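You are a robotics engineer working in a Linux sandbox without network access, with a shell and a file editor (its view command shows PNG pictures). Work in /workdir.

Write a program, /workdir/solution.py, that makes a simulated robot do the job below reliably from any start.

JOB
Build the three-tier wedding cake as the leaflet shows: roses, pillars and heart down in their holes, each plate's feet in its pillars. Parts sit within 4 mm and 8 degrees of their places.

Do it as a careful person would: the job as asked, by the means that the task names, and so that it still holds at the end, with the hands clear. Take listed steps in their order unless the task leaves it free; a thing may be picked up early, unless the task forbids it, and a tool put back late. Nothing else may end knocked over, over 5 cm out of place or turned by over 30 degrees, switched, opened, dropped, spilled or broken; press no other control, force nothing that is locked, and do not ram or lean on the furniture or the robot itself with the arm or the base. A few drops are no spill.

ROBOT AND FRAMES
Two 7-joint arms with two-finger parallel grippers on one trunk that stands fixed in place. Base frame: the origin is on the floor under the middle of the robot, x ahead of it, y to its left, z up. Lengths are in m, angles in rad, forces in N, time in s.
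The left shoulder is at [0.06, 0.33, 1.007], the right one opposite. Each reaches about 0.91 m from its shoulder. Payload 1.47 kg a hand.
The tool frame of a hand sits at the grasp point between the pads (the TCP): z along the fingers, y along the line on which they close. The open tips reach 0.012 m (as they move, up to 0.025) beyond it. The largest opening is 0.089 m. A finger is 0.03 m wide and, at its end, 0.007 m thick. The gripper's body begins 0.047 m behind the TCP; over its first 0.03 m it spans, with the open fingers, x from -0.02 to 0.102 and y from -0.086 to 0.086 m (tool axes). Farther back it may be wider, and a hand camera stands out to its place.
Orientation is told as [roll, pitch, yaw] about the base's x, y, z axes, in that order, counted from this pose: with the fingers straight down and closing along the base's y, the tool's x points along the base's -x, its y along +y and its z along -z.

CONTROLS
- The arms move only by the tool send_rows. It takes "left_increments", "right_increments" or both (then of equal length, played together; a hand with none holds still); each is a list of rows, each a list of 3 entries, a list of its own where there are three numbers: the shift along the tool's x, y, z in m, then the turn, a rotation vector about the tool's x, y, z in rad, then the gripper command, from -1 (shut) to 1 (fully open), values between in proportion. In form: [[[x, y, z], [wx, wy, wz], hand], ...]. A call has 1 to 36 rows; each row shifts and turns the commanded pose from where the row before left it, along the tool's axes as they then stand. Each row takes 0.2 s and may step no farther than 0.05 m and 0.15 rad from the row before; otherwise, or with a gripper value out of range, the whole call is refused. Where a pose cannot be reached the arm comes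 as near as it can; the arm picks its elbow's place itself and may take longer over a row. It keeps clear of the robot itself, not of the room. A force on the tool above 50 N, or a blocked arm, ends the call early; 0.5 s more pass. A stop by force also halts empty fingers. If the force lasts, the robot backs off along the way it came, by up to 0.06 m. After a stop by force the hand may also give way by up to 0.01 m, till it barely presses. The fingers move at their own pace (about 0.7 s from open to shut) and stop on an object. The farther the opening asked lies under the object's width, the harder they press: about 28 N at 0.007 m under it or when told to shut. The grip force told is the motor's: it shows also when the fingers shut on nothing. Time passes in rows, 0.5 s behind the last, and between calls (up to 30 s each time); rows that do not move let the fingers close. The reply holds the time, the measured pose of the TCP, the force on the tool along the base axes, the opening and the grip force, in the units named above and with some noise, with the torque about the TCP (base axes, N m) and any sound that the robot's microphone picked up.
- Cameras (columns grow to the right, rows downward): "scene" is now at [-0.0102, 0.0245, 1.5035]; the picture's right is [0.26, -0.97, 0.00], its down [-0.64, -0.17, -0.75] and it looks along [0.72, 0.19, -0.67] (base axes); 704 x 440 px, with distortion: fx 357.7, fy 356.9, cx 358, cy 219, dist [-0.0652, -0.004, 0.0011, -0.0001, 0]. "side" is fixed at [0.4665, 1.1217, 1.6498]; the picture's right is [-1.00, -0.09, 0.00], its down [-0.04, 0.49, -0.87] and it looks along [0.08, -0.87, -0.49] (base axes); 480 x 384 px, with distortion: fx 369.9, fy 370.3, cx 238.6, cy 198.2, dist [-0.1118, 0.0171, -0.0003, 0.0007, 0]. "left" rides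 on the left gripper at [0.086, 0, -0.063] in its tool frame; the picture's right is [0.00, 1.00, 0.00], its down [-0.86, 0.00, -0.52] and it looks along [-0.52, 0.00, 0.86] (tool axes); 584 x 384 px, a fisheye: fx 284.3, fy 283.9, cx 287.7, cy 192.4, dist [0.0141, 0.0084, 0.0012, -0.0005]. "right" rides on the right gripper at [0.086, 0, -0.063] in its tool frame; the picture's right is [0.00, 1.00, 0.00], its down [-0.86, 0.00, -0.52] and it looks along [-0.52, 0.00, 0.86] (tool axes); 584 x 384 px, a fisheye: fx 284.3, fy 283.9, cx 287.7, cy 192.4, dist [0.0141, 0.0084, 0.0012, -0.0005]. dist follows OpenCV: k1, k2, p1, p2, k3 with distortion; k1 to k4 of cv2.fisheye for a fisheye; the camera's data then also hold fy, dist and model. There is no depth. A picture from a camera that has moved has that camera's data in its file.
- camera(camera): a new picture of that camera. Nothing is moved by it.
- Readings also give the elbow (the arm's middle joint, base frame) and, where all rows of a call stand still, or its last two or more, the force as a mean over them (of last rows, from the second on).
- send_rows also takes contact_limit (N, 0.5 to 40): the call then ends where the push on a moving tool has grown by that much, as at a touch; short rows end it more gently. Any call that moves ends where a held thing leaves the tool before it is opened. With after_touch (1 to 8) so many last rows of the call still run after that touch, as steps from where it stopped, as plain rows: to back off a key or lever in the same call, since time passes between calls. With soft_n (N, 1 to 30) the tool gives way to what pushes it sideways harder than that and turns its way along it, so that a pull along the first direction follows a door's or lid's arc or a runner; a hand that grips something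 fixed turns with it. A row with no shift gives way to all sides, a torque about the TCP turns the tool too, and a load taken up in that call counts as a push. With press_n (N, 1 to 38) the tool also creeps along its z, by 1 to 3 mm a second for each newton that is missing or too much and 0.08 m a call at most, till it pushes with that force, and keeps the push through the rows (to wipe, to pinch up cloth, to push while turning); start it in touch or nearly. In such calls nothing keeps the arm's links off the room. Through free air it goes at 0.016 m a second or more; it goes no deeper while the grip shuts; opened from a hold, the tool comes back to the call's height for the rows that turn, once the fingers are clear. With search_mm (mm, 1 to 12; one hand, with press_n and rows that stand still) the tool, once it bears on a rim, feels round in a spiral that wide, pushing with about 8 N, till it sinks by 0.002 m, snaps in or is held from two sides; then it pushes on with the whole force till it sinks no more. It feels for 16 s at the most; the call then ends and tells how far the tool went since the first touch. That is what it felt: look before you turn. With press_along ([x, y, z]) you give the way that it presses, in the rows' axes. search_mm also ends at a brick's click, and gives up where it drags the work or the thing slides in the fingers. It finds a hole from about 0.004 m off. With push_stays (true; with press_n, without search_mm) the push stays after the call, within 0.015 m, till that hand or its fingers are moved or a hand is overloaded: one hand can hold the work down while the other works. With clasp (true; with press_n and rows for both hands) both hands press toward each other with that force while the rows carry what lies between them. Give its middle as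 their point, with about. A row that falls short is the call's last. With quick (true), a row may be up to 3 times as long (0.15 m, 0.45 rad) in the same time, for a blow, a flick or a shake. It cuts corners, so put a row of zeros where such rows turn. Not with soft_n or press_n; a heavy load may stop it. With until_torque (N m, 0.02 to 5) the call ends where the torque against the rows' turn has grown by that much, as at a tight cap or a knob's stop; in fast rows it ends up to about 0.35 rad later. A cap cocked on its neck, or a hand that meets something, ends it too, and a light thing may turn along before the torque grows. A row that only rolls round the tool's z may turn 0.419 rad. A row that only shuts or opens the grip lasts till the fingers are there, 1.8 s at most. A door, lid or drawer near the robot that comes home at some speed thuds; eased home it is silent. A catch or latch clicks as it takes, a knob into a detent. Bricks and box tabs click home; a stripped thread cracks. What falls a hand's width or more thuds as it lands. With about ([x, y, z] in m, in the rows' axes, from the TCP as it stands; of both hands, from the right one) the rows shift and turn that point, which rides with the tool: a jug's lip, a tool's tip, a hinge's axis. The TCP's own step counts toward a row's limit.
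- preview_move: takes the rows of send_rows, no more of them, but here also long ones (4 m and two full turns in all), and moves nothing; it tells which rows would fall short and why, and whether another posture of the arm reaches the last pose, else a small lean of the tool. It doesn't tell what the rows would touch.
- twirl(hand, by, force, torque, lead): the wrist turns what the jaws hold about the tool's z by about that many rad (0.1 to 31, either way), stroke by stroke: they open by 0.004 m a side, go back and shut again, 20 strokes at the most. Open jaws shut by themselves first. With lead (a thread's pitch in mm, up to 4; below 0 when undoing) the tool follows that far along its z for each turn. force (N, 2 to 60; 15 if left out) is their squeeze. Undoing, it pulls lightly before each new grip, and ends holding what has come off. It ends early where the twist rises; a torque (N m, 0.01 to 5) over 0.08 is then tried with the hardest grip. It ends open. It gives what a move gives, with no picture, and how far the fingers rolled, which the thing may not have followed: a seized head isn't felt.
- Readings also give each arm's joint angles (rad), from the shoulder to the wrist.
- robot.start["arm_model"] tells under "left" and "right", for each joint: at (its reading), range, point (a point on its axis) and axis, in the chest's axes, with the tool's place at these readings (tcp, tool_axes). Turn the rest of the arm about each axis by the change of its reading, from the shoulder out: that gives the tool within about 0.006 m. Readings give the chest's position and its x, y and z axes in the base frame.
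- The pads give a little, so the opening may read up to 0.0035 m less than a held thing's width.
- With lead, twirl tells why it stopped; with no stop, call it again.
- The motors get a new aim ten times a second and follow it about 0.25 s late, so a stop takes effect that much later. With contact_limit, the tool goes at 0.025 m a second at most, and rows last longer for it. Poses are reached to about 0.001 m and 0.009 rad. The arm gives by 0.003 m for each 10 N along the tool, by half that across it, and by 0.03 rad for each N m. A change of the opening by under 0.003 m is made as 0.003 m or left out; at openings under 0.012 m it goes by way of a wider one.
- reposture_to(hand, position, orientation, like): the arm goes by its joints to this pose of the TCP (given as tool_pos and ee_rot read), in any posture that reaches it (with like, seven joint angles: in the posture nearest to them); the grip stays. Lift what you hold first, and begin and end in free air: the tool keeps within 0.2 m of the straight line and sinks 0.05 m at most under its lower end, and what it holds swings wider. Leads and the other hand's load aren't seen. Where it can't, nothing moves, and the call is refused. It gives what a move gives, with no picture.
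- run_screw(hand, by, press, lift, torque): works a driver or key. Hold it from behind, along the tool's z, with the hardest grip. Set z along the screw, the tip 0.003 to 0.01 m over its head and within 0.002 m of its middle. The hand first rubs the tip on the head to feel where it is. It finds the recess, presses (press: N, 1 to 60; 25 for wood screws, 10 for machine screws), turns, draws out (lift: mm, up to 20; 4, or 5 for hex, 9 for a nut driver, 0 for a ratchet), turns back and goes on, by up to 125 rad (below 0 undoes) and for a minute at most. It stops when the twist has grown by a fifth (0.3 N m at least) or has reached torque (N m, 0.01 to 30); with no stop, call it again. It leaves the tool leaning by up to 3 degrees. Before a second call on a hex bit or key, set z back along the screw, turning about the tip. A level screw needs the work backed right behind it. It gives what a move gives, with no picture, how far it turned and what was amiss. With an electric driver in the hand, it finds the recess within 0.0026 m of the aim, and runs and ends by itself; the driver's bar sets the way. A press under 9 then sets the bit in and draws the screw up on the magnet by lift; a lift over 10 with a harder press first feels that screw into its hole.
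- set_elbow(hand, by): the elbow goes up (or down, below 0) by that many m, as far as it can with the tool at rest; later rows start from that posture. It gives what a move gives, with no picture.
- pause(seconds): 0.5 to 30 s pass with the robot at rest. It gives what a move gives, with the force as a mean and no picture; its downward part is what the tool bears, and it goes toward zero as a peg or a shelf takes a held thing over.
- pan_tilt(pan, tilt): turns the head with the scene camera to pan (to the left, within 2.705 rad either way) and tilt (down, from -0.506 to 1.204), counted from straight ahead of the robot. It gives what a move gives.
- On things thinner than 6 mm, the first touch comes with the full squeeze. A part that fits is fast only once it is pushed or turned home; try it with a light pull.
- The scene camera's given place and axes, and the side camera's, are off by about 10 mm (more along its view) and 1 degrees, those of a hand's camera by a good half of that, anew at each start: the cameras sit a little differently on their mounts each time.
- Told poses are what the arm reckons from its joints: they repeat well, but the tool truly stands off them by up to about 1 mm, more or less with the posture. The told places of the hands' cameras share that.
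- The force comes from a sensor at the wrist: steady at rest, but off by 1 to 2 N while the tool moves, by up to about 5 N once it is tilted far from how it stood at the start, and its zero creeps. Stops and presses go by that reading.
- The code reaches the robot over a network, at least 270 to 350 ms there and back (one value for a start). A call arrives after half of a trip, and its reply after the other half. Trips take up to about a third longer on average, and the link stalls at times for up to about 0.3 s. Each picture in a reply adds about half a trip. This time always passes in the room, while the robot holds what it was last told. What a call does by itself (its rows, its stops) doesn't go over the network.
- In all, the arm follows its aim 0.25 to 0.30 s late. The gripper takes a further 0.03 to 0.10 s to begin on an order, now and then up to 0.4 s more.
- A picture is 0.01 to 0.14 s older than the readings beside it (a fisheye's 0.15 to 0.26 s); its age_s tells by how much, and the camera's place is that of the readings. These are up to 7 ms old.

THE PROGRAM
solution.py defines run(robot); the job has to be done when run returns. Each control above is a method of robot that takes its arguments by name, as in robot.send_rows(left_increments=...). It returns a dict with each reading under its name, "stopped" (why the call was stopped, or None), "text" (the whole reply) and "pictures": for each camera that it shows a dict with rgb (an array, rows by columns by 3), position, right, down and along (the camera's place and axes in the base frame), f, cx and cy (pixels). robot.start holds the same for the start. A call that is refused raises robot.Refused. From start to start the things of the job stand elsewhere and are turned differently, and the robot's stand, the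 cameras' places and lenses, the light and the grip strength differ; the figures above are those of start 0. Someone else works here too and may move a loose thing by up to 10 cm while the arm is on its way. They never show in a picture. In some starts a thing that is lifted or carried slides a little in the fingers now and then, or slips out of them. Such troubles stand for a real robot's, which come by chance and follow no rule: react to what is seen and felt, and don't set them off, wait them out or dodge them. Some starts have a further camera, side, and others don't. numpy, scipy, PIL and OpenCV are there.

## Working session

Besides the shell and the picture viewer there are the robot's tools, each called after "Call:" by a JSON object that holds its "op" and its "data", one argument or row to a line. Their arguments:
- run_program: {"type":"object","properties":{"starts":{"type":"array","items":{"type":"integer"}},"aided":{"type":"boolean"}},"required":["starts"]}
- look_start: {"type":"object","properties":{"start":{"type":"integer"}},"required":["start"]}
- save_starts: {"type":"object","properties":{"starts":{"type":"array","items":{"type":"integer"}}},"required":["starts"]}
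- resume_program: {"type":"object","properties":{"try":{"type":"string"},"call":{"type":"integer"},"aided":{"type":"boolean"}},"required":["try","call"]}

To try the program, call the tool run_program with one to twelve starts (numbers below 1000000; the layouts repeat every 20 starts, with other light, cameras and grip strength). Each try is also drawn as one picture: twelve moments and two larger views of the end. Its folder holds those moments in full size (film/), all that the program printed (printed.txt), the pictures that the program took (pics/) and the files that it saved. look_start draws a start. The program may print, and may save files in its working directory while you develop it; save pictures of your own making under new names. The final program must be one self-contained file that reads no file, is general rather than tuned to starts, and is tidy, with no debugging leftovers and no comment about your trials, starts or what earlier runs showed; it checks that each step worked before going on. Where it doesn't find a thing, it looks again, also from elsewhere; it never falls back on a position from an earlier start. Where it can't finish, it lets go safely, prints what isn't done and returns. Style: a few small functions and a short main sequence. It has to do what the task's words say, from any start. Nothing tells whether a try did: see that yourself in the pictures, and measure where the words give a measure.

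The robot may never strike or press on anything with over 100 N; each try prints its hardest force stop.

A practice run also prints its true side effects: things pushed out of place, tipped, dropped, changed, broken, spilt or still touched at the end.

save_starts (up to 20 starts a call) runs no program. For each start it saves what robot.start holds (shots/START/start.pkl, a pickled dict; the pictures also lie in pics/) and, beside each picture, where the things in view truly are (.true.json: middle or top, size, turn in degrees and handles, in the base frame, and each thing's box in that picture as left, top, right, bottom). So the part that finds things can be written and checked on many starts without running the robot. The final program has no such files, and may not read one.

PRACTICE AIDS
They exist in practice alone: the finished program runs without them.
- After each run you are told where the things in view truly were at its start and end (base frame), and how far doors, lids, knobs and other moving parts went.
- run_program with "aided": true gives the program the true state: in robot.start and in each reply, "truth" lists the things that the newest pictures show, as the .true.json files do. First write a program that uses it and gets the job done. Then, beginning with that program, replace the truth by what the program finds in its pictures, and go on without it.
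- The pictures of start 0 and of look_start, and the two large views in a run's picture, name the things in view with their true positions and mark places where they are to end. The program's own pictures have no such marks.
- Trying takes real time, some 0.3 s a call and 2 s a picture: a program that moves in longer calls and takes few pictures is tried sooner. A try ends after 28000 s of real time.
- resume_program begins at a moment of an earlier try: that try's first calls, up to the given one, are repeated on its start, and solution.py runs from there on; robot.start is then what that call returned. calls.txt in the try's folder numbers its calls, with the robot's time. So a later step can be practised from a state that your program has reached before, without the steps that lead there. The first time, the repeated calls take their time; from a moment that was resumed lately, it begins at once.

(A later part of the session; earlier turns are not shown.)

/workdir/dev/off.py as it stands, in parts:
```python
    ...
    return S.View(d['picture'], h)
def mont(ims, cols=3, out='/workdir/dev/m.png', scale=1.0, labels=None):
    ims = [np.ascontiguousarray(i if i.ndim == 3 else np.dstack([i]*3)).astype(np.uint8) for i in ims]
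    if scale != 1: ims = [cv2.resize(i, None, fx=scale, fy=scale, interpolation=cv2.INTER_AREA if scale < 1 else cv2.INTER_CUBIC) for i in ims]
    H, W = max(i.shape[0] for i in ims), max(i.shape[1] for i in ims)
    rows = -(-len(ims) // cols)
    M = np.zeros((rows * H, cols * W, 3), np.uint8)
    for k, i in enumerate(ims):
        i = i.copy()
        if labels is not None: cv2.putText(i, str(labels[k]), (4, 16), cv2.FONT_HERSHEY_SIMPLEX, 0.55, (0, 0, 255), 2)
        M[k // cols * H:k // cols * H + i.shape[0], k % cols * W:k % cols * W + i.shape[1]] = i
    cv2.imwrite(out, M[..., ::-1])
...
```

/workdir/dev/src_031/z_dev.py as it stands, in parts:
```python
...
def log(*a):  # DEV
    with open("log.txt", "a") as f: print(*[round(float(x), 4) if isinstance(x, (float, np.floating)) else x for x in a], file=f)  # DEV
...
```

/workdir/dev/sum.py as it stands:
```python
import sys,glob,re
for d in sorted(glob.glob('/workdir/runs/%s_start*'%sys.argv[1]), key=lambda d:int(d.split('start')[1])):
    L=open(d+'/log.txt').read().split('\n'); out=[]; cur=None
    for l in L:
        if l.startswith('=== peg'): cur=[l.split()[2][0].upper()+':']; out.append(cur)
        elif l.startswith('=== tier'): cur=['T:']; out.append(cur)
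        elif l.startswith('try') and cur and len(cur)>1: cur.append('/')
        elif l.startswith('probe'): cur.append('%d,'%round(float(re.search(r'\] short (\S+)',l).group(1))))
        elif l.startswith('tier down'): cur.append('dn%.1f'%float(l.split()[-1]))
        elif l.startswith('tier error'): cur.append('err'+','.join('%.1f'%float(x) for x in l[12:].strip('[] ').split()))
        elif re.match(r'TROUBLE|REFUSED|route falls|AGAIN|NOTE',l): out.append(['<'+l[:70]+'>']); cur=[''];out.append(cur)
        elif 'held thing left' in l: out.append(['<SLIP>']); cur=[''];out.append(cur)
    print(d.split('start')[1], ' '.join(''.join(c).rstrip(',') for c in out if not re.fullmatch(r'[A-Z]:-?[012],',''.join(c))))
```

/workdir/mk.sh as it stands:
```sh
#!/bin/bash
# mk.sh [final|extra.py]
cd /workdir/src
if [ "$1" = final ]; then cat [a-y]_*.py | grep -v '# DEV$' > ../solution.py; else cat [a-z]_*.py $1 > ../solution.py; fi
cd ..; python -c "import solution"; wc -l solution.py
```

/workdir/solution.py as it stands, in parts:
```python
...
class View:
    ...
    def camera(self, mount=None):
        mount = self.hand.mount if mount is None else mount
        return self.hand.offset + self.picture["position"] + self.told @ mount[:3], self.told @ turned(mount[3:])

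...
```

Call:
{"op": "run_program", "data": {
  "starts": [60,63,64,65,66,67,68,69]
}}

```text
start 60: the program ran to its end; ended at 773 s after 451 calls; force stops 0; side effects: none; picture: runs/032_start60/film.png
truly, at the start (base frame, m): bottom cake tier middle [0.777, 0.056, 0.779], turned -90.0 degrees; pink sugar rose middle [0.626, -0.348, 0.762], turned -90.0 degrees; pink sugar rose middle [0.626, -0.288, 0.762], turned -90.0 degrees; pink sugar rose middle [0.626, -0.228, 0.762], turned -90.0 degrees; pink sugar rose middle [0.627, -0.168, 0.762], turned -90.0 degrees; large red sugar rose middle [0.627, -0.108, 0.765], turned -90.0 degrees; long pillar middle [0.683, 0.232, 0.783], turned -90.0 degrees; long pillar middle [0.683, 0.294, 0.783], turned -90.0 degrees; long pillar middle [0.683, 0.356, 0.783], turned -90.0 degrees; long pillar middle [0.683, 0.418, 0.783], turned -90.0 degrees; middle cake tier middle [0.823, 0.321, 0.79], turned -90.0 degrees; small yellow sugar rose middle [0.696, -0.348, 0.76], turned -90.0 degrees; small yellow sugar rose middle [0.696, -0.288, 0.76], turned -90.0 degrees; small yellow sugar rose middle [0.696, -0.228, 0.76], turned -90.0 degrees; small yellow sugar rose middle [0.697, -0.168, 0.76], turned -90.0 degrees; short pillar middle [0.618, 0.232, 0.773], turned -90.0 degrees
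truly, at the end (base frame, m): bottom cake tier middle [0.777, 0.056, 0.779], turned -90.0 degrees; pink sugar rose middle [0.699, 0.057, 0.822], turned -57.0 degrees; pink sugar rose middle [0.777, -0.022, 0.822], turned -71.0 degrees; pink sugar rose middle [0.778, 0.136, 0.822], turned -67.0 degrees; pink sugar rose middle [0.857, 0.057, 0.822], turned -79.0 degrees; large red sugar rose middle [0.777, 0.056, 0.825], turned -81.0 degrees; long pillar middle [0.814, 0.02, 0.843], turned -95.0 degrees; long pillar middle [0.814, 0.094, 0.843], turned -88.0 degrees; long pillar middle [0.74, 0.02, 0.843], turned -138.0 degrees; long pillar middle [0.74, 0.094, 0.843], turned -118.0 degrees; middle cake tier middle [0.776, 0.057, 0.913], turned -91.0 degrees; small yellow sugar rose middle [0.725, 0.058, 0.945], turned -57.0 degrees; small yellow sugar rose middle [0.775, 0.005, 0.945], turned -69.0 degrees; small yellow sugar rose middle [0.778, 0.11, 0.945], turned -69.0 degrees; short pillar middle [0.802, 0.031, 0.958], turned -69.0 degrees; short pillar middle [0.803, 0.082, 0.958], turned -98.0 degrees
The cake is built.

start 63: the program ran to its end; ended at 769 s after 450 calls; force stops 0; side effects: none; picture: runs/032_start63/film.png
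truly, at the start (base frame, m): bottom cake tier middle [0.776, 0.03, 0.779], turned -92.0 degrees; pink sugar rose middle [0.614, -0.37, 0.762], turned -92.0 degrees; pink sugar rose middle [0.615, -0.31, 0.762], turned -92.0 degrees; pink sugar rose middle [0.617, -0.25, 0.762], turned -92.0 degrees; pink sugar rose middle [0.619, -0.19, 0.762], turned -92.0 degrees; large red sugar rose middle [0.621, -0.13, 0.765], turned -92.0 degrees; long pillar middle [0.686, 0.208, 0.783], turned -92.0 degrees; long pillar middle [0.688, 0.27, 0.783], turned -92.0 degrees; long pillar middle [0.69, 0.332, 0.783], turned -92.0 degrees; long pillar middle [0.692, 0.394, 0.783], turned -92.0 degrees; middle cake tier middle [0.829, 0.294, 0.79], turned -92.0 degrees; small yellow sugar rose middle [0.684, -0.372, 0.76], turned -92.0 degrees; small yellow sugar rose middle [0.685, -0.312, 0.76], turned -92.0 degrees; small yellow sugar rose middle [0.687, -0.252, 0.76], turned -92.0 degrees; small yellow sugar rose middle [0.689, -0.192, 0.76], turned -92.0 degrees; short pillar middle [0.621, 0.21, 0.773], turned -92.0 degrees
truly, at the end (base frame, m): bottom cake tier middle [0.776, 0.03, 0.779], turned -92.0 degrees; pink sugar rose middle [0.698, 0.033, 0.822], turned -58.0 degrees; pink sugar rose middle [0.774, -0.048, 0.822], turned -72.0 degrees; pink sugar rose middle [0.778, 0.109, 0.822], turned -69.0 degrees; pink sugar rose middle [0.855, 0.028, 0.822], turned -94.0 degrees; large red sugar rose middle [0.777, 0.031, 0.825], turned -84.0 degrees; long pillar middle [0.811, -0.008, 0.843], turned -105.0 degrees; long pillar middle [0.814, 0.066, 0.843], turned -99.0 degrees; long pillar middle [0.738, -0.005, 0.843], turned -118.0 degrees; long pillar middle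 [0.74, 0.068, 0.843], turned -120.0 degrees; middle cake tier middle [0.776, 0.031, 0.913], turned -92.0 degrees; small yellow sugar rose middle [0.724, 0.033, 0.945], turned -59.0 degrees; small yellow sugar rose middle [0.775, -0.02, 0.945], turned -71.0 degrees; small yellow sugar rose middle [0.778, 0.084, 0.945], turned -70.0 degrees; short pillar middle [0.801, 0.005, 0.958], turned -77.0 degrees; short pillar middle [0.802, 0.056, 0.958], turned -105.0 degrees
The cake is built.

start 64: the program ran to its end; ended at 774 s after 449 calls; force stops 0; side effects: none; picture: runs/032_start64/film.png
truly, at the start (base frame, m): bottom cake tier middle [0.777, 0.035, 0.779], turned -90.0 degrees; pink sugar rose middle [0.627, -0.37, 0.762], turned -90.0 degrees; pink sugar rose middle [0.627, -0.31, 0.762], turned -90.0 degrees; pink sugar rose middle [0.627, -0.25, 0.762], turned -90.0 degrees; pink sugar rose middle [0.627, -0.19, 0.762], turned -90.0 degrees; large red sugar rose middle [0.627, -0.13, 0.765], turned -90.0 degrees; long pillar middle [0.682, 0.21, 0.783], turned -90.0 degrees; long pillar middle [0.682, 0.272, 0.783], turned -90.0 degrees; long pillar middle [0.682, 0.334, 0.783], turned -90.0 degrees; long pillar middle [0.682, 0.396, 0.783], turned -90.0 degrees; middle cake tier middle [0.822, 0.3, 0.79], turned -90.0 degrees; small yellow sugar rose middle [0.697, -0.37, 0.76], turned -90.0 degrees; small yellow sugar rose middle [0.697, -0.31, 0.76], turned -90.0 degrees; small yellow sugar rose middle [0.697, -0.25, 0.76], turned -90.0 degrees; small yellow sugar rose middle [0.697, -0.19, 0.76], turned -90.0 degrees; short pillar middle [0.617, 0.21, 0.773], turned -90.0 degrees
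truly, at the end (base frame, m): bottom cake tier middle [0.777, 0.035, 0.779], turned -90.0 degrees; pink sugar rose middle [0.698, 0.035, 0.822], turned -56.0 degrees; pink sugar rose middle [0.777, -0.044, 0.822], turned -70.0 degrees; pink sugar rose middle [0.777, 0.113, 0.822], turned -69.0 degrees; pink sugar rose middle [0.856, 0.035, 0.822], turned -113.0 degrees; large red sugar rose middle [0.778, 0.035, 0.825], turned -82.0 degrees; long pillar middle [0.814, -0.002, 0.843], turned -115.0 degrees; long pillar middle [0.813, 0.071, 0.843], turned -109.0 degrees; long pillar middle [0.741, -0.003, 0.843], turned -117.0 degrees; long pillar middle [0.74, 0.071, 0.843], turned -118.0 degrees; middle cake tier middle [0.777, 0.035, 0.913], turned -90.0 degrees; small yellow sugar rose middle [0.725, 0.035, 0.945], turned -57.0 degrees; small yellow sugar rose middle [0.777, -0.017, 0.945], turned -68.0 degrees; small yellow sugar rose middle [0.777, 0.087, 0.945], turned -67.0 degrees; short pillar middle [0.803, 0.008, 0.958], turned -76.0 degrees; short pillar middle [0.803, 0.059, 0.958], turned -110.0 degrees
The cake is built.

start 65: the program ran to its end; ended at 733 s after 450 calls; force stops 0; side effects: none; picture: runs/032_start65/film.png
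truly, at the start (base frame, m): bottom cake tier middle [0.777, 0.035, 0.779], turned -90.0 degrees; pink sugar rose middle [0.627, -0.37, 0.762], turned -90.0 degrees; pink sugar rose middle [0.627, -0.31, 0.762], turned -90.0 degrees; pink sugar rose middle [0.627, -0.25, 0.762], turned -90.0 degrees; pink sugar rose middle [0.627, -0.19, 0.762], turned -90.0 degrees; large red sugar rose middle [0.627, -0.13, 0.765], turned -90.0 degrees; long pillar middle [0.682, 0.21, 0.783], turned -90.0 degrees; long pillar middle [0.682, 0.272, 0.783], turned -90.0 degrees; long pillar middle [0.682, 0.334, 0.783], turned -90.0 degrees; long pillar middle [0.682, 0.396, 0.783], turned -90.0 degrees; middle cake tier middle [0.822, 0.3, 0.79], turned -90.0 degrees; small yellow sugar rose middle [0.697, -0.37, 0.76], turned -90.0 degrees; small yellow sugar rose middle [0.697, -0.31, 0.76], turned -90.0 degrees; small yellow sugar rose middle [0.697, -0.25, 0.76], turned -90.0 degrees; small yellow sugar rose middle [0.697, -0.19, 0.76], turned -90.0 degrees; short pillar middle [0.617, 0.21, 0.773], turned -90.0 degrees
truly, at the end (base frame, m): bottom cake tier middle [0.777, 0.035, 0.779], turned -90.0 degrees; pink sugar rose middle [0.698, 0.034, 0.822], turned -56.0 degrees; pink sugar rose middle [0.778, -0.045, 0.822], turned -70.0 degrees; pink sugar rose middle [0.777, 0.114, 0.822], turned -66.0 degrees; pink sugar rose middle [0.857, 0.035, 0.822], turned -85.0 degrees; large red sugar rose middle [0.778, 0.034, 0.825], turned -80.0 degrees; long pillar middle [0.814, -0.002, 0.843], turned -114.0 degrees; long pillar middle [0.814, 0.072, 0.843], turned -109.0 degrees; long pillar middle [0.74, -0.002, 0.843], turned -116.0 degrees; long pillar middle [0.74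, 0.072, 0.843], turned -118.0 degrees; middle cake tier middle [0.778, 0.036, 0.913], turned -90.0 degrees; small yellow sugar rose middle [0.726, 0.035, 0.945], turned -58.0 degrees; small yellow sugar rose middle [0.778, -0.016, 0.945], turned -68.0 degrees; small yellow sugar rose middle [0.778, 0.087, 0.945], turned -67.0 degrees; short pillar middle [0.804, 0.01, 0.958], turned -74.0 degrees; short pillar middle [0.804, 0.061, 0.958], turned -95.0 degrees
The cake is built.

start 66: the program ran to its end; ended at 742 s after 454 calls; force stops 0; side effects: none; picture: runs/032_start66/film.png
truly, at the start (base frame, m): bottom cake tier middle [0.777, 0.03, 0.779], turned -89.0 degrees; pink sugar rose middle [0.631, -0.376, 0.762], turned -89.0 degrees; pink sugar rose middle [0.631, -0.316, 0.762], turned -89.0 degrees; pink sugar rose middle [0.63, -0.256, 0.762], turned -89.0 degrees; pink sugar rose middle [0.63, -0.196, 0.762], turned -89.0 degrees; large red sugar rose middle [0.629, -0.136, 0.765], turned -89.0 degrees; long pillar middle [0.681, 0.205, 0.783], turned -89.0 degrees; long pillar middle [0.68, 0.267, 0.783], turned -89.0 degrees; long pillar middle [0.68, 0.329, 0.783], turned -89.0 degrees; long pillar middle [0.679, 0.391, 0.783], turned -89.0 degrees; middle cake tier middle [0.82, 0.296, 0.79], turned -89.0 degrees; small yellow sugar rose middle [0.701, -0.375, 0.76], turned -89.0 degrees; small yellow sugar rose middle [0.701, -0.315, 0.76], turned -89.0 degrees; small yellow sugar rose middle [0.7, -0.255, 0.76], turned -89.0 degrees; small yellow sugar rose middle [0.7, -0.195, 0.76], turned -89.0 degrees; short pillar middle [0.616, 0.204, 0.773], turned -89.0 degrees
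truly, at the end (base frame, m): bottom cake tier middle [0.778, 0.03, 0.779], turned -89.0 degrees; pink sugar rose middle [0.699, 0.03, 0.822], turned -54.0 degrees; pink sugar rose middle [0.779, -0.049, 0.822], turned -69.0 degrees; pink sugar rose middle [0.777, 0.11, 0.822], turned -70.0 degrees; pink sugar rose middle [0.857, 0.032, 0.822], turned -80.0 degrees; large red sugar rose middle [0.778, 0.031, 0.825], turned -79.0 degrees; long pillar middle [0.815, -0.006, 0.843], turned -114.0 degrees; long pillar middle [0.815, 0.068, 0.843], turned -109.0 degrees; long pillar middle [0.741, -0.007, 0.843], turned -115.0 degrees; long pillar middle [0.741, 0.067, 0.843], turned -117.0 degrees; middle cake tier middle [0.779, 0.031, 0.913], turned -90.0 degrees; small yellow sugar rose middle [0.727, 0.031, 0.945], turned -54.0 degrees; small yellow sugar rose middle [0.779, -0.02, 0.945], turned -68.0 degrees; small yellow sugar rose middle [0.779, 0.084, 0.945], turned -68.0 degrees; short pillar middle [0.805, 0.005, 0.958], turned -88.0 degrees; short pillar middle [0.805, 0.056, 0.958], turned -94.0 degrees
The cake is built.

start 67: the program ran to its end; ended at 748 s after 450 calls; force stops 0; side effects: none; picture: runs/032_start67/film.png
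truly, at the start (base frame, m): bottom cake tier middle [0.783, 0.051, 0.779], turned -89.0 degrees; pink sugar rose middle [0.64, -0.357, 0.762], turned -89.0 degrees; pink sugar rose middle [0.639, -0.297, 0.762], turned -89.0 degrees; pink sugar rose middle [0.638, -0.237, 0.762], turned -89.0 degrees; pink sugar rose middle [0.637, -0.177, 0.762], turned -89.0 degrees; large red sugar rose middle [0.636, -0.117, 0.765], turned -89.0 degrees; long pillar middle [0.684, 0.224, 0.783], turned -89.0 degrees; long pillar middle [0.683, 0.286, 0.783], turned -89.0 degrees; long pillar middle [0.682, 0.348, 0.783], turned -89.0 degrees; long pillar middle [0.681, 0.41, 0.783], turned -89.0 degrees; middle cake tier middle [0.822, 0.316, 0.79], turned -89.0 degrees; small yellow sugar rose middle [0.71, -0.356, 0.76], turned -89.0 degrees; small yellow sugar rose middle [0.709, -0.296, 0.76], turned -89.0 degrees; small yellow sugar rose middle [0.708, -0.236, 0.76], turned -89.0 degrees; small yellow sugar rose middle [0.707, -0.176, 0.76], turned -89.0 degrees; short pillar middle [0.619, 0.222, 0.773], turned -89.0 degrees
truly, at the end (base frame, m): bottom cake tier middle [0.783, 0.051, 0.779], turned -89.0 degrees; pink sugar rose middle [0.704, 0.05, 0.822], turned -55.0 degrees; pink sugar rose middle [0.785, -0.028, 0.822], turned -69.0 degrees; pink sugar rose middle [0.782, 0.13, 0.822], turned -66.0 degrees; pink sugar rose middle [0.862, 0.052, 0.822], turned -84.0 degrees; large red sugar rose middle [0.783, 0.051, 0.825], turned -81.0 degrees; long pillar middle [0.821, 0.014, 0.843], turned -114.0 degrees; long pillar middle [0.819, 0.088, 0.843], turned -109.0 degrees; long pillar middle [0.747, 0.013, 0.843], turned -115.0 degrees; long pillar middle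 [0.746, 0.086, 0.843], turned -116.0 degrees; middle cake tier middle [0.784, 0.049, 0.913], turned -89.0 degrees; small yellow sugar rose middle [0.732, 0.048, 0.945], turned -56.0 degrees; small yellow sugar rose middle [0.785, -0.003, 0.945], turned -67.0 degrees; small yellow sugar rose middle [0.783, 0.101, 0.945], turned -67.0 degrees; short pillar middle [0.81, 0.024, 0.958], turned -75.0 degrees; short pillar middle [0.809, 0.075, 0.958], turned -95.0 degrees
The cake is built.

start 68: the program ran to its end; ended at 754 s after 453 calls; force stops 0; side effects: none; picture: runs/032_start68/film.png
truly, at the start (base frame, m): bottom cake tier middle [0.775, 0.047, 0.779], turned -90.0 degrees; pink sugar rose middle [0.626, -0.358, 0.762], turned -90.0 degrees; pink sugar rose middle [0.626, -0.298, 0.762], turned -90.0 degrees; pink sugar rose middle [0.626, -0.238, 0.762], turned -90.0 degrees; pink sugar rose middle [0.626, -0.178, 0.762], turned -90.0 degrees; large red sugar rose middle [0.625, -0.118, 0.765], turned -90.0 degrees; long pillar middle [0.679, 0.222, 0.783], turned -90.0 degrees; long pillar middle [0.679, 0.284, 0.783], turned -90.0 degrees; long pillar middle [0.679, 0.346, 0.783], turned -90.0 degrees; long pillar middle [0.679, 0.408, 0.783], turned -90.0 degrees; middle cake tier middle [0.819, 0.312, 0.79], turned -90.0 degrees; small yellow sugar rose middle [0.696, -0.358, 0.76], turned -90.0 degrees; small yellow sugar rose middle [0.696, -0.298, 0.76], turned -90.0 degrees; small yellow sugar rose middle [0.696, -0.238, 0.76], turned -90.0 degrees; small yellow sugar rose middle [0.696, -0.178, 0.76], turned -90.0 degrees; short pillar middle [0.614, 0.222, 0.773], turned -90.0 degrees
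truly, at the end (base frame, m): bottom cake tier middle [0.775, 0.047, 0.779], turned -90.0 degrees; pink sugar rose middle [0.696, 0.048, 0.822], turned -56.0 degrees; pink sugar rose middle [0.776, -0.032, 0.822], turned -70.0 degrees; pink sugar rose middle [0.775, 0.126, 0.822], turned -70.0 degrees; pink sugar rose middle [0.854, 0.047, 0.822], turned -85.0 degrees; large red sugar rose middle [0.775, 0.047, 0.825], turned -82.0 degrees; long pillar middle [0.811, 0.01, 0.843], turned -115.0 degrees; long pillar middle [0.812, 0.084, 0.843], turned -110.0 degrees; long pillar middle [0.738, 0.011, 0.843], turned -117.0 degrees; long pillar middle [0.738, 0.084, 0.843], turned -118.0 degrees; middle cake tier middle [0.775, 0.047, 0.913], turned -90.0 degrees; small yellow sugar rose middle [0.723, 0.046, 0.945], turned -57.0 degrees; small yellow sugar rose middle [0.776, -0.006, 0.945], turned -68.0 degrees; small yellow sugar rose middle [0.774, 0.098, 0.945], turned -68.0 degrees; short pillar middle [0.801, 0.021, 0.958], turned -77.0 degrees; short pillar middle [0.801, 0.072, 0.958], turned -96.0 degrees
The cake is built.

start 69: the program ran to its end; ended at 768 s after 446 calls; force stops 0; side effects: none; picture: runs/032_start69/film.png
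truly, at the start (base frame, m): bottom cake tier middle [0.782, 0.03, 0.779], turned -91.0 degrees; pink sugar rose middle [0.624, -0.372, 0.762], turned -91.0 degrees; pink sugar rose middle [0.625, -0.312, 0.762], turned -91.0 degrees; pink sugar rose middle [0.626, -0.252, 0.762], turned -91.0 degrees; pink sugar rose middle [0.627, -0.192, 0.762], turned -91.0 degrees; large red sugar rose middle [0.629, -0.132, 0.765], turned -91.0 degrees; long pillar middle [0.691, 0.206, 0.783], turned -91.0 degrees; long pillar middle [0.692, 0.268, 0.783], turned -91.0 degrees; long pillar middle [0.693, 0.33, 0.783], turned -91.0 degrees; long pillar middle [0.695, 0.392, 0.783], turned -91.0 degrees; middle cake tier middle [0.833, 0.294, 0.79], turned -91.0 degrees; small yellow sugar rose middle [0.694, -0.374, 0.76], turned -91.0 degrees; small yellow sugar rose middle [0.695, -0.314, 0.76], turned -91.0 degrees; small yellow sugar rose middle [0.696, -0.254, 0.76], turned -91.0 degrees; small yellow sugar rose middle [0.697, -0.194, 0.76], turned -91.0 degrees; short pillar middle [0.626, 0.208, 0.773], turned -91.0 degrees
truly, at the end (base frame, m): bottom cake tier middle [0.782, 0.03, 0.779], turned -91.0 degrees; pink sugar rose middle [0.704, 0.031, 0.822], turned -58.0 degrees; pink sugar rose middle [0.781, -0.049, 0.822], turned -72.0 degrees; pink sugar rose middle [0.785, 0.109, 0.822], turned -68.0 degrees; pink sugar rose middle [0.862, 0.028, 0.822], turned -81.0 degrees; large red sugar rose middle [0.783, 0.03, 0.825], turned -83.0 degrees; long pillar middle [0.819, -0.008, 0.843], turned -103.0 degrees; long pillar middle [0.82, 0.066, 0.843], turned -111.0 degrees; long pillar middle [0.745, -0.007, 0.843], turned -117.0 degrees; long pillar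 middle [0.747, 0.067, 0.843], turned -118.0 degrees; middle cake tier middle [0.783, 0.029, 0.913], turned -91.0 degrees; small yellow sugar rose middle [0.732, 0.03, 0.945], turned -58.0 degrees; small yellow sugar rose middle [0.783, -0.023, 0.945], turned -70.0 degrees; small yellow sugar rose middle [0.784, 0.082, 0.945], turned -68.0 degrees; short pillar middle [0.809, 0.003, 0.958], turned -75.0 degrees; short pillar middle [0.809, 0.054, 0.958], turned -105.0 degrees
The cake is built.
```

```bash
cd /workdir && python dev/sum.py 032; cat > dev/q5.py <<'E'
import glob,re,sys,numpy as np
for d in sorted(glob.glob('/workdir/runs/%s_start*'%sys.argv[1])):
    stage='survey'; seen={}; tip=[]; want=False
    for l in open(d+'/log.txt'):
        if l.startswith('=== '): stage=' '.join(l.split()[2:4])[:10]; want=l.startswith('=== tier')
        g=re.match(r'(\w+) (rows|reposture).*?\[(.*?)\] err \[(.*?)\] q \[(.*?)\].*gap (\S+)',l)
        if g:
            q=np.array(g.group(5).split(),float)
            if abs(q[4])>1.15: seen[stage,g.group(1)[0]]=max(seen.get((stage,g.group(1)[0]),0),float(abs(q[4])))
            if want and float(g.group(3).split()[2])<0.83 and float(g.group(6))<0.0075: tip.append((float(q[4]),round(float(g.group(4).split()[2]),1))); want=False
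    print(d[-11:],seen,tip)
E
python dev/q5.py 032
cat > dev/ends.py <<'E'
import sys,glob,cv2,numpy as np
ds=sorted(glob.glob('/workdir/runs/%s_start*'%sys.argv[1]), key=lambda d:int(d.split('start')[1]))
tiles=[]
for d in ds:
    im=cv2.imread(sorted(glob.glob(d+'/film/*'))[-1]); h,w=im.shape[:2]
    c=im[int(.30*h):int(.78*h),int(.28*w):int(.62*w)]
    c=cv2.resize(c,(400,int(400*c.shape[0]/c.shape[1])),interpolation=cv2.INTER_CUBIC)
    c=np.clip(c*(210/np.percentile(c,99)),0,255).astype(np.uint8)
    cv2.putText(c,d.split('_')[-1],(4,18),0,0.6,(0,255,255),2); tiles.append(c)
while len(tiles)%4: tiles.append(tiles[0]*0)
cv2.imwrite('/workdir/dev/m.png',np.vstack([np.hstack(tiles[i:i+4]) for i in range(0,len(tiles),4)])); print(h,w)
E
python dev/ends.py 032; ls runs/032_start60/pics | tail -5
```

```text
60 R:3 T:dn-2.2err0.2,0.3,-1.5 Y:19,/0 T:dn-1.2err0.1,-0.5,0.0
63 T:dn-1.5err0.3,-0.0,-1.1 Y: <REFUSED reposture (0.6, 0.7)> 0 T:dn-1.6err-0.2,-0.7,0.0
64 P:19,/-1 T:dn-1.8err0.3,0.4,-1.2 T:dn0.0err0.3,-0.6,0.0
65 P:11,0 L:19,0 T:dn-1.1err-0.6,0.5,-0.6 T:dn-2.3err-0.0,0.1,-0.0
66 P:11,6,0 P:20,/0 T:dn-0.8err-0.2,-0.2,-0.6 S:21,/-1 T:dn-2.1err-0.3,-0.4,-0.0
67 T:dn-0.9err0.8,0.3,-1.6 Y:20,/0 T:dn1.0err0.0,-0.5,0.0
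68 P:11,0 P:11,-1 P:11,0 T:dn-1.8err0.6,-0.5,-1.1 T:dn-1.6err0.1,-0.3,0.0
69 T:dn-1.5err0.9,-1.0,-0.9 T:dn-1.6err-0.2,0.1,-0.0
032_start60 {('survey', 'l'): 1.29, ('survey', 'r'): 1.17, ('middle tie', 'l'): 1.18} [(0.92, -1.4), (0.28, -0.6)]
032_start63 {('survey', 'l'): 1.44, ('survey', 'r'): 1.81} [(0.88, 0.3), (0.4, 0.1)]
032_start64 {('survey', 'l'): 1.39, ('survey', 'r'): 1.75} [(0.85, -0.8), (0.4, 0.2)]
032_start65 {('survey', 'l'): 1.47, ('survey', 'r'): 1.84} [(0.82, -0.3), (0.39, -0.9)]
032_start66 {('survey', 'l'): 1.44, ('survey', 'r'): 1.82} [(0.82, -0.8), (0.44, -0.2)]
032_start67 {('survey', 'l'): 1.51, ('survey', 'r'): 1.92} [(0.92, -0.3), (0.4, -0.5)]
032_start68 {('survey', 'l'): 1.33, ('survey', 'r'): 1.9} [(0.87, -0.8), (0.31, -0.6)]
032_start69 {('survey', 'l'): 1.46, ('survey', 'r'): 1.91} [(0.86, 0.2), (0.41, -0.5)]
400 640
486_right.png
492_right.json
492_right.png
497_right.json
497_right.png
```

View /workdir/dev/m.png

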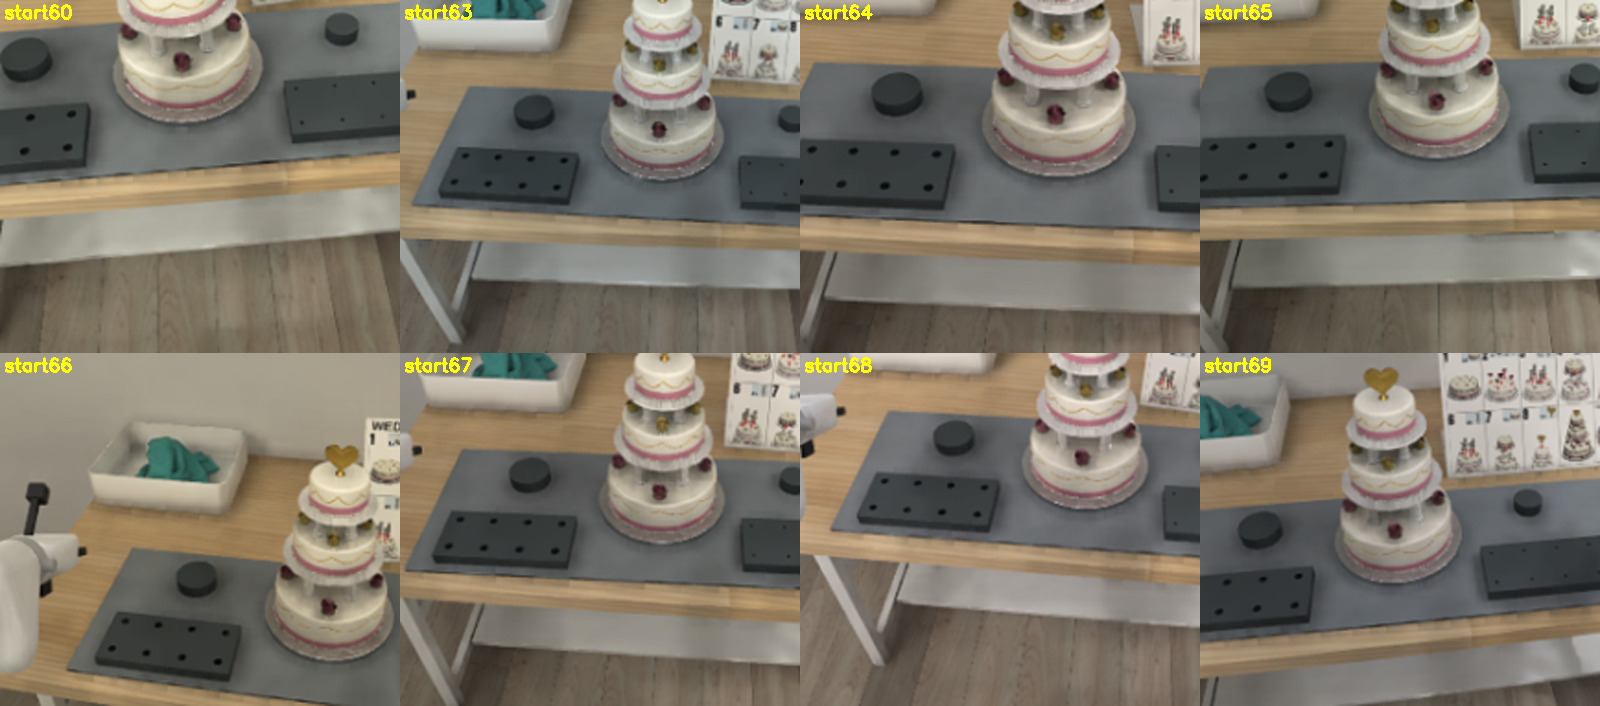

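```bash
cd /workdir && tail -3 runs/032_start67/calls.txt | cut -c1-200; tail -2 runs/032_start64/calls.txt | cut -c1-200; cat > dev/measure.py <<'E'
import numpy as np
def run(robot):
    seen = {}
    for cam in ("scene", "left", "right"):
        r = robot.camera(camera=cam)
        for t in r.get("truth", []):
            seen[str(t.get("name")), str(t.get("middle"))] = t
    for t in seen.values():
        if any(w in str(t.get("name")) for w in ("tier", "heart", "short")):
            print({k: v for k, v in t.items() if k not in ("box", "boxes")})
E
cp dev/measure.py solution.py
```

```text
448 742.9 s send_rows
449 746.1 s reposture_to
450 748.1 s send_rows
448 771.3 s reposture_to
449 773.4 s send_rows
```

Call:
{"op": "resume_program", "data": {
  "try": "032_start67",
  "call": 450,
  "aided": true
}}

```text
start 67: the program ran to its end; ended at 750 s after 3 calls; force stops 0; side effects: none; picture: runs/033_start67/film.png
truly, at the start (base frame, m): bottom cake tier middle [0.783, 0.051, 0.779], turned -89.0 degrees; pink sugar rose middle [0.64, -0.357, 0.762], turned -89.0 degrees; pink sugar rose middle [0.639, -0.297, 0.762], turned -89.0 degrees; pink sugar rose middle [0.638, -0.237, 0.762], turned -89.0 degrees; pink sugar rose middle [0.637, -0.177, 0.762], turned -89.0 degrees; large red sugar rose middle [0.636, -0.117, 0.765], turned -89.0 degrees; long pillar middle [0.684, 0.224, 0.783], turned -89.0 degrees; long pillar middle [0.683, 0.286, 0.783], turned -89.0 degrees; long pillar middle [0.682, 0.348, 0.783], turned -89.0 degrees; long pillar middle [0.681, 0.41, 0.783], turned -89.0 degrees; middle cake tier middle [0.822, 0.316, 0.79], turned -89.0 degrees; small yellow sugar rose middle [0.71, -0.356, 0.76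], turned -89.0 degrees; small yellow sugar rose middle [0.709, -0.296, 0.76], turned -89.0 degrees; small yellow sugar rose middle [0.708, -0.236, 0.76], turned -89.0 degrees; small yellow sugar rose middle [0.707, -0.176, 0.76], turned -89.0 degrees; short pillar middle [0.619, 0.222, 0.773], turned -89.0 degrees
truly, at the end (base frame, m): bottom cake tier middle [0.783, 0.051, 0.779], turned -89.0 degrees; pink sugar rose middle [0.704, 0.05, 0.822], turned -55.0 degrees; pink sugar rose middle [0.785, -0.028, 0.822], turned -69.0 degrees; pink sugar rose middle [0.782, 0.13, 0.822], turned -66.0 degrees; pink sugar rose middle [0.862, 0.052, 0.822], turned -84.0 degrees; large red sugar rose middle [0.783, 0.051, 0.825], turned -81.0 degrees; long pillar middle [0.821, 0.014, 0.843], turned -114.0 degrees; long pillar middle [0.819, 0.088, 0.843], turned -109.0 degrees; long pillar middle [0.747, 0.013, 0.843], turned -115.0 degrees; long pillar middle [0.746, 0.086, 0.843], turned -116.0 degrees; middle cake tier middle [0.784, 0.049, 0.913], turned -89.0 degrees; small yellow sugar rose middle [0.732, 0.048, 0.945], turned -56.0 degrees; small yellow sugar rose middle [0.785, -0.003, 0.945], turned -67.0 degrees; small yellow sugar rose middle [0.783, 0.101, 0.945], turned -67.0 degrees; short pillar middle [0.81, 0.024, 0.958], turned -75.0 degrees; short pillar middle [0.809, 0.075, 0.958], turned -95.0 degrees
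{'name': 'bottom cake tier', 'centre': [0.783, 0.051, 0.779], 'size': [0.24, 0.24, 0.083], 'yaw': -89.0, 'tilt': 0, 'foot_top_z': [0.738, 0.821]}
{'name': 'middle cake tier', 'centre': [0.784, 0.049, 0.913], 'size': [0.172, 0.172, 0.066], 'yaw': -89.0, 'tilt': 0, 'foot_top_z': [0.88, 0.946]}
{'name': 'short pillar', 'centre': [0.809, 0.075, 0.958], 'size': [0.024, 0.024, 0.068], 'yaw': -95.0, 'tilt': 0, 'foot_top_z': [0.924, 0.992]}
```

Call:
{"op": "resume_program", "data": {
  "try": "032_start64",
  "call": 449,
  "aided": true
}}

```text
start 64: the program ran to its end; ended at 775 s after 3 calls; force stops 0; side effects: none; picture: runs/034_start64/film.png
truly, at the start (base frame, m): bottom cake tier middle [0.777, 0.035, 0.779], turned -90.0 degrees; pink sugar rose middle [0.627, -0.37, 0.762], turned -90.0 degrees; pink sugar rose middle [0.627, -0.31, 0.762], turned -90.0 degrees; pink sugar rose middle [0.627, -0.25, 0.762], turned -90.0 degrees; pink sugar rose middle [0.627, -0.19, 0.762], turned -90.0 degrees; large red sugar rose middle [0.627, -0.13, 0.765], turned -90.0 degrees; long pillar middle [0.682, 0.21, 0.783], turned -90.0 degrees; long pillar middle [0.682, 0.272, 0.783], turned -90.0 degrees; long pillar middle [0.682, 0.334, 0.783], turned -90.0 degrees; long pillar middle [0.682, 0.396, 0.783], turned -90.0 degrees; middle cake tier middle [0.822, 0.3, 0.79], turned -90.0 degrees; small yellow sugar rose middle [0.697, -0.37, 0.76], turned -90.0 degrees; small yellow sugar rose middle [0.697, -0.31, 0.76], turned -90.0 degrees; small yellow sugar rose middle [0.697, -0.25, 0.76], turned -90.0 degrees; small yellow sugar rose middle [0.697, -0.19, 0.76], turned -90.0 degrees; short pillar middle [0.617, 0.21, 0.773],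 turned -90.0 degrees
truly, at the end (base frame, m): bottom cake tier middle [0.777, 0.035, 0.779], turned -90.0 degrees; pink sugar rose middle [0.698, 0.035, 0.822], turned -56.0 degrees; pink sugar rose middle [0.777, -0.044, 0.822], turned -70.0 degrees; pink sugar rose middle [0.777, 0.113, 0.822], turned -69.0 degrees; pink sugar rose middle [0.856, 0.035, 0.822], turned -113.0 degrees; large red sugar rose middle [0.778, 0.035, 0.825], turned -82.0 degrees; long pillar middle [0.814, -0.002, 0.843], turned -115.0 degrees; long pillar middle [0.813, 0.071, 0.843], turned -109.0 degrees; long pillar middle [0.741, -0.003, 0.843], turned -117.0 degrees; long pillar middle [0.74, 0.071, 0.843], turned -118.0 degrees; middle cake tier middle [0.777, 0.035, 0.913], turned -90.0 degrees; small yellow sugar rose middle [0.725, 0.035, 0.945], turned -57.0 degrees; small yellow sugar rose middle [0.777, -0.017, 0.945], turned -68.0 degrees; small yellow sugar rose middle [0.777, 0.087, 0.945], turned -67.0 degrees; short pillar middle [0.803, 0.008, 0.958], turned -76.0 degrees; short pillar middle [0.803, 0.059, 0.958], turned -110.0 degrees
{'name': 'bottom cake tier', 'centre': [0.777, 0.035, 0.779], 'size': [0.24, 0.24, 0.083], 'yaw': -90.0, 'tilt': 0, 'foot_top_z': [0.738, 0.821]}
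{'name': 'middle cake tier', 'centre': [0.777, 0.035, 0.913], 'size': [0.172, 0.172, 0.066], 'yaw': -90.0, 'tilt': 0, 'foot_top_z': [0.88, 0.946]}
{'name': 'short pillar', 'centre': [0.803, 0.059, 0.958], 'size': [0.024, 0.024, 0.068], 'yaw': -110.0, 'tilt': 0, 'foot_top_z': [0.924, 0.992]}
```

```bash
cd /workdir && cat > dev/measure.py <<'E'
def run(robot):
    seen = {}
    for tilt in (0.12, 0.08, 0.04, 0.0):
        robot.pan_tilt(pan=0.04, tilt=tilt)
        for t in robot.camera(camera="scene").get("truth", []):
            seen[t["name"], str(t["centre"])] = t
    for t in seen.values():
        if any(w in t["name"] for w in ("tier", "heart", "short")):
            print(t["name"], t["centre"], "yaw", t["yaw"], "tilt", t["tilt"], t["foot_top_z"])
E
cp dev/measure.py solution.py
```

```text
(no output)
```

Call:
{"op": "resume_program", "data": {
  "try": "032_start67",
  "call": 450,
  "aided": true
}}

```text
start 67: the program ran to its end; ended at 756 s after 8 calls; force stops 0; side effects: none; picture: runs/035_start67/film.png
truly, at the start (base frame, m): bottom cake tier middle [0.783, 0.051, 0.779], turned -89.0 degrees; pink sugar rose middle [0.64, -0.357, 0.762], turned -89.0 degrees; pink sugar rose middle [0.639, -0.297, 0.762], turned -89.0 degrees; pink sugar rose middle [0.638, -0.237, 0.762], turned -89.0 degrees; pink sugar rose middle [0.637, -0.177, 0.762], turned -89.0 degrees; large red sugar rose middle [0.636, -0.117, 0.765], turned -89.0 degrees; long pillar middle [0.684, 0.224, 0.783], turned -89.0 degrees; long pillar middle [0.683, 0.286, 0.783], turned -89.0 degrees; long pillar middle [0.682, 0.348, 0.783], turned -89.0 degrees; long pillar middle [0.681, 0.41, 0.783], turned -89.0 degrees; middle cake tier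 middle [0.822, 0.316, 0.79], turned -89.0 degrees; small yellow sugar rose middle [0.71, -0.356, 0.76], turned -89.0 degrees; small yellow sugar rose middle [0.709, -0.296, 0.76], turned -89.0 degrees; small yellow sugar rose middle [0.708, -0.236, 0.76], turned -89.0 degrees; small yellow sugar rose middle [0.707, -0.176, 0.76], turned -89.0 degrees; short pillar middle [0.619, 0.222, 0.773], turned -89.0 degrees
truly, at the end (base frame, m): bottom cake tier middle [0.783, 0.051, 0.779], turned -89.0 degrees; pink sugar rose middle [0.704, 0.05, 0.822], turned -55.0 degrees; pink sugar rose middle [0.785, -0.028, 0.822], turned -69.0 degrees; pink sugar rose middle [0.782, 0.13, 0.822], turned -66.0 degrees; pink sugar rose middle [0.862, 0.052, 0.822], turned -84.0 degrees; large red sugar rose middle [0.783, 0.051, 0.825], turned -81.0 degrees; long pillar middle [0.821, 0.014, 0.843], turned -114.0 degrees; long pillar middle [0.819, 0.088, 0.843], turned -109.0 degrees; long pillar middle [0.746, 0.086, 0.843], turned -116.0 degrees; middle cake tier middle [0.784, 0.049, 0.913], turned -89.0 degrees; small yellow sugar rose middle [0.732, 0.048, 0.945], turned -56.0 degrees; small yellow sugar rose middle [0.783, 0.101, 0.945], turned -67.0 degrees; short pillar middle [0.809, 0.075, 0.958], turned -95.0 degrees; short pillar middle [0.758, 0.074, 0.958], turned -101.0 degrees; top cake tier middle [0.784, 0.049, 1.015], turned -89.0 degrees; gold heart topper middle [0.784, 0.049, 1.062], turned -88.0 degrees
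bottom cake tier [0.783, 0.051, 0.779] yaw -89.0 tilt 0 [0.738, 0.821]
middle cake tier [0.784, 0.049, 0.913] yaw -89.0 tilt 0 [0.88, 0.946]
short pillar [0.809, 0.075, 0.958] yaw -95.0 tilt 0 [0.924, 0.992]
short pillar [0.759, 0.023, 0.958] yaw -126.0 tilt 0 [0.924, 0.992]
short pillar [0.758, 0.074, 0.958] yaw -101.0 tilt 0 [0.924, 0.992]
top cake tier [0.784, 0.049, 1.015] yaw -89.0 tilt 0 [0.985, 1.046]
```

Call:
{"op": "resume_program", "data": {
  "try": "032_start64",
  "call": 449,
  "aided": true
}}

```text
start 64: the program ran to its end; ended at 781 s after 8 calls; force stops 0; side effects: none; picture: runs/036_start64/film.png
truly, at the start (base frame, m): bottom cake tier middle [0.777, 0.035, 0.779], turned -90.0 degrees; pink sugar rose middle [0.627, -0.37, 0.762], turned -90.0 degrees; pink sugar rose middle [0.627, -0.31, 0.762], turned -90.0 degrees; pink sugar rose middle [0.627, -0.25, 0.762], turned -90.0 degrees; pink sugar rose middle [0.627, -0.19, 0.762], turned -90.0 degrees; large red sugar rose middle [0.627, -0.13, 0.765], turned -90.0 degrees; long pillar middle [0.682, 0.21, 0.783], turned -90.0 degrees; long pillar middle [0.682, 0.272, 0.783], turned -90.0 degrees; long pillar middle [0.682, 0.334, 0.783], turned -90.0 degrees; long pillar middle [0.682, 0.396, 0.783], turned -90.0 degrees; middle cake tier middle [0.822, 0.3, 0.79], turned -90.0 degrees; small yellow sugar rose middle [0.697, -0.37, 0.76], turned -90.0 degrees; small yellow sugar rose middle [0.697, -0.31, 0.76], turned -90.0 degrees; small yellow sugar rose middle [0.697, -0.25, 0.76], turned -90.0 degrees; small yellow sugar rose middle [0.697, -0.19, 0.76], turned -90.0 degrees; short pillar middle [0.617, 0.21, 0.773], turned -90.0 degrees
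truly, at the end (base frame, m): bottom cake tier middle [0.777, 0.035, 0.779], turned -90.0 degrees; pink sugar rose middle [0.698, 0.035, 0.822], turned -56.0 degrees; pink sugar rose middle [0.777, -0.044, 0.822], turned -70.0 degrees; pink sugar rose middle [0.777, 0.113, 0.822], turned -69.0 degrees; pink sugar rose middle [0.856, 0.035, 0.822], turned -113.0 degrees; large red sugar rose middle [0.778, 0.035, 0.825], turned -82.0 degrees; long pillar middle [0.814, -0.002, 0.843], turned -115.0 degrees; long pillar middle [0.813, 0.071, 0.843], turned -109.0 degrees; long pillar middle [0.741, -0.003, 0.843], turned -117.0 degrees; long pillar middle [0.74, 0.071, 0.843], turned -118.0 degrees; middle cake tier middle [0.777, 0.035, 0.913], turned -90.0 degrees; small yellow sugar rose middle [0.725, 0.035, 0.945], turned -57.0 degrees; small yellow sugar rose middle [0.777, 0.087, 0.945], turned -67.0 degrees; short pillar middle [0.803, 0.059, 0.958], turned -110.0 degrees; short pillar middle [0.752, 0.06, 0.958], turned -101.0 degrees; top cake tier middle [0.778, 0.034, 1.015], turned -90.0 degrees
bottom cake tier [0.777, 0.035, 0.779] yaw -90.0 tilt 0 [0.738, 0.821]
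middle cake tier [0.777, 0.035, 0.913] yaw -90.0 tilt 0 [0.88, 0.946]
short pillar [0.803, 0.059, 0.958] yaw -110.0 tilt 0 [0.924, 0.992]
short pillar [0.752, 0.06, 0.958] yaw -101.0 tilt 0 [0.924, 0.992]
top cake tier [0.778, 0.034, 1.015] yaw -90.0 tilt 0 [0.985, 1.046]
```

```bash
cd /workdir && ./mk.sh final && grep -n "DEV\|log(\|checkpoint\|keep(\|\.reply\|RESUME\|pickle" solution.py; awk 'length>120{print FILENAME": "FNR": "length}' solution.py; grep -n "#" solution.py
```

```text
1197 solution.py
402:        self.logs = np.log(picture["rgb"].astype(np.float32) + 4)
solution.py: 748: 121
solution.py: 753: 121
13:# ---------------------------------------------------------------- the kit
15:# A peg is anything that stands in a hole. Its heights count from the surface it stands on.
25:# Radii of the plate, the cake, the rings of rose holes and pillar holes, and the riser it waits on.
36:USUAL_WORK_HEIGHT = 0.82  # only starts the search; the true height is measured
150:# ---------------------------------------------------------------- the hands
154:JOINT_STRIDES = (0.6, 0.7), (0.1, 0.2), (0.04, 0.1)  # shorter moves by the joints keep nearer to the straight way
185:    PULL = np.array([0.2, 0.2, 0.2, 0.2, 1.0, 0.2, 0.2])  # toward the liked posture; the forearm's roll matters most
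211:        roll = 0.8 * abs(axes[2, 1])  # with one finger over the other, this keeps the wrist's motor off the table
244:        self.mount = np.zeros(6)  # the camera's shift and turn from where it is told to be
245:        self.offset = np.zeros(3)  # brings this arm's readings into the scene's frame
246:        self.white = np.zeros(3)  # the colour of icing in this camera
287:        place, axes = self.goal  # rows are relative, so the goal is drawn to the readings lest it drift
362:        self.move(target)  # even where nothing is left to go, this lets the arm stop swaying
395:# ---------------------------------------------------------------- sight
642:ROSE_BULGE = np.array([0.0, 0.1, 0.0])  # a bloom's outline is lopsided by this share of its radius
687:# ---------------------------------------------------------------- survey
737:        bottom.settle(tier)  # it was moved since the other hand saw it
786:# ---------------------------------------------------------------- pegs
788:PEG_AHEAD = 0.011  # a peg is held this far ahead of the TCP, at the fingers' lowest corner
956:# ---------------------------------------------------------------- tiers
959:HOVER = 0.012  # how far over its seat a tier is lined up
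968:    BITE = 0.027  # how far the lower finger's inner edge reaches past the rim
970:    LEAN = radians(16.5)  # of a tier that rests on its riser's edge and the mat
983:        self.slide = self.push = self.swing = 0.0  # of the plate, and of the fingers on the plate
1123:        elif short > FOOT_LENGTH - 0.001:  # the feet stand on the pillars' rims, which tells their height
1154:# ---------------------------------------------------------------- the job
```

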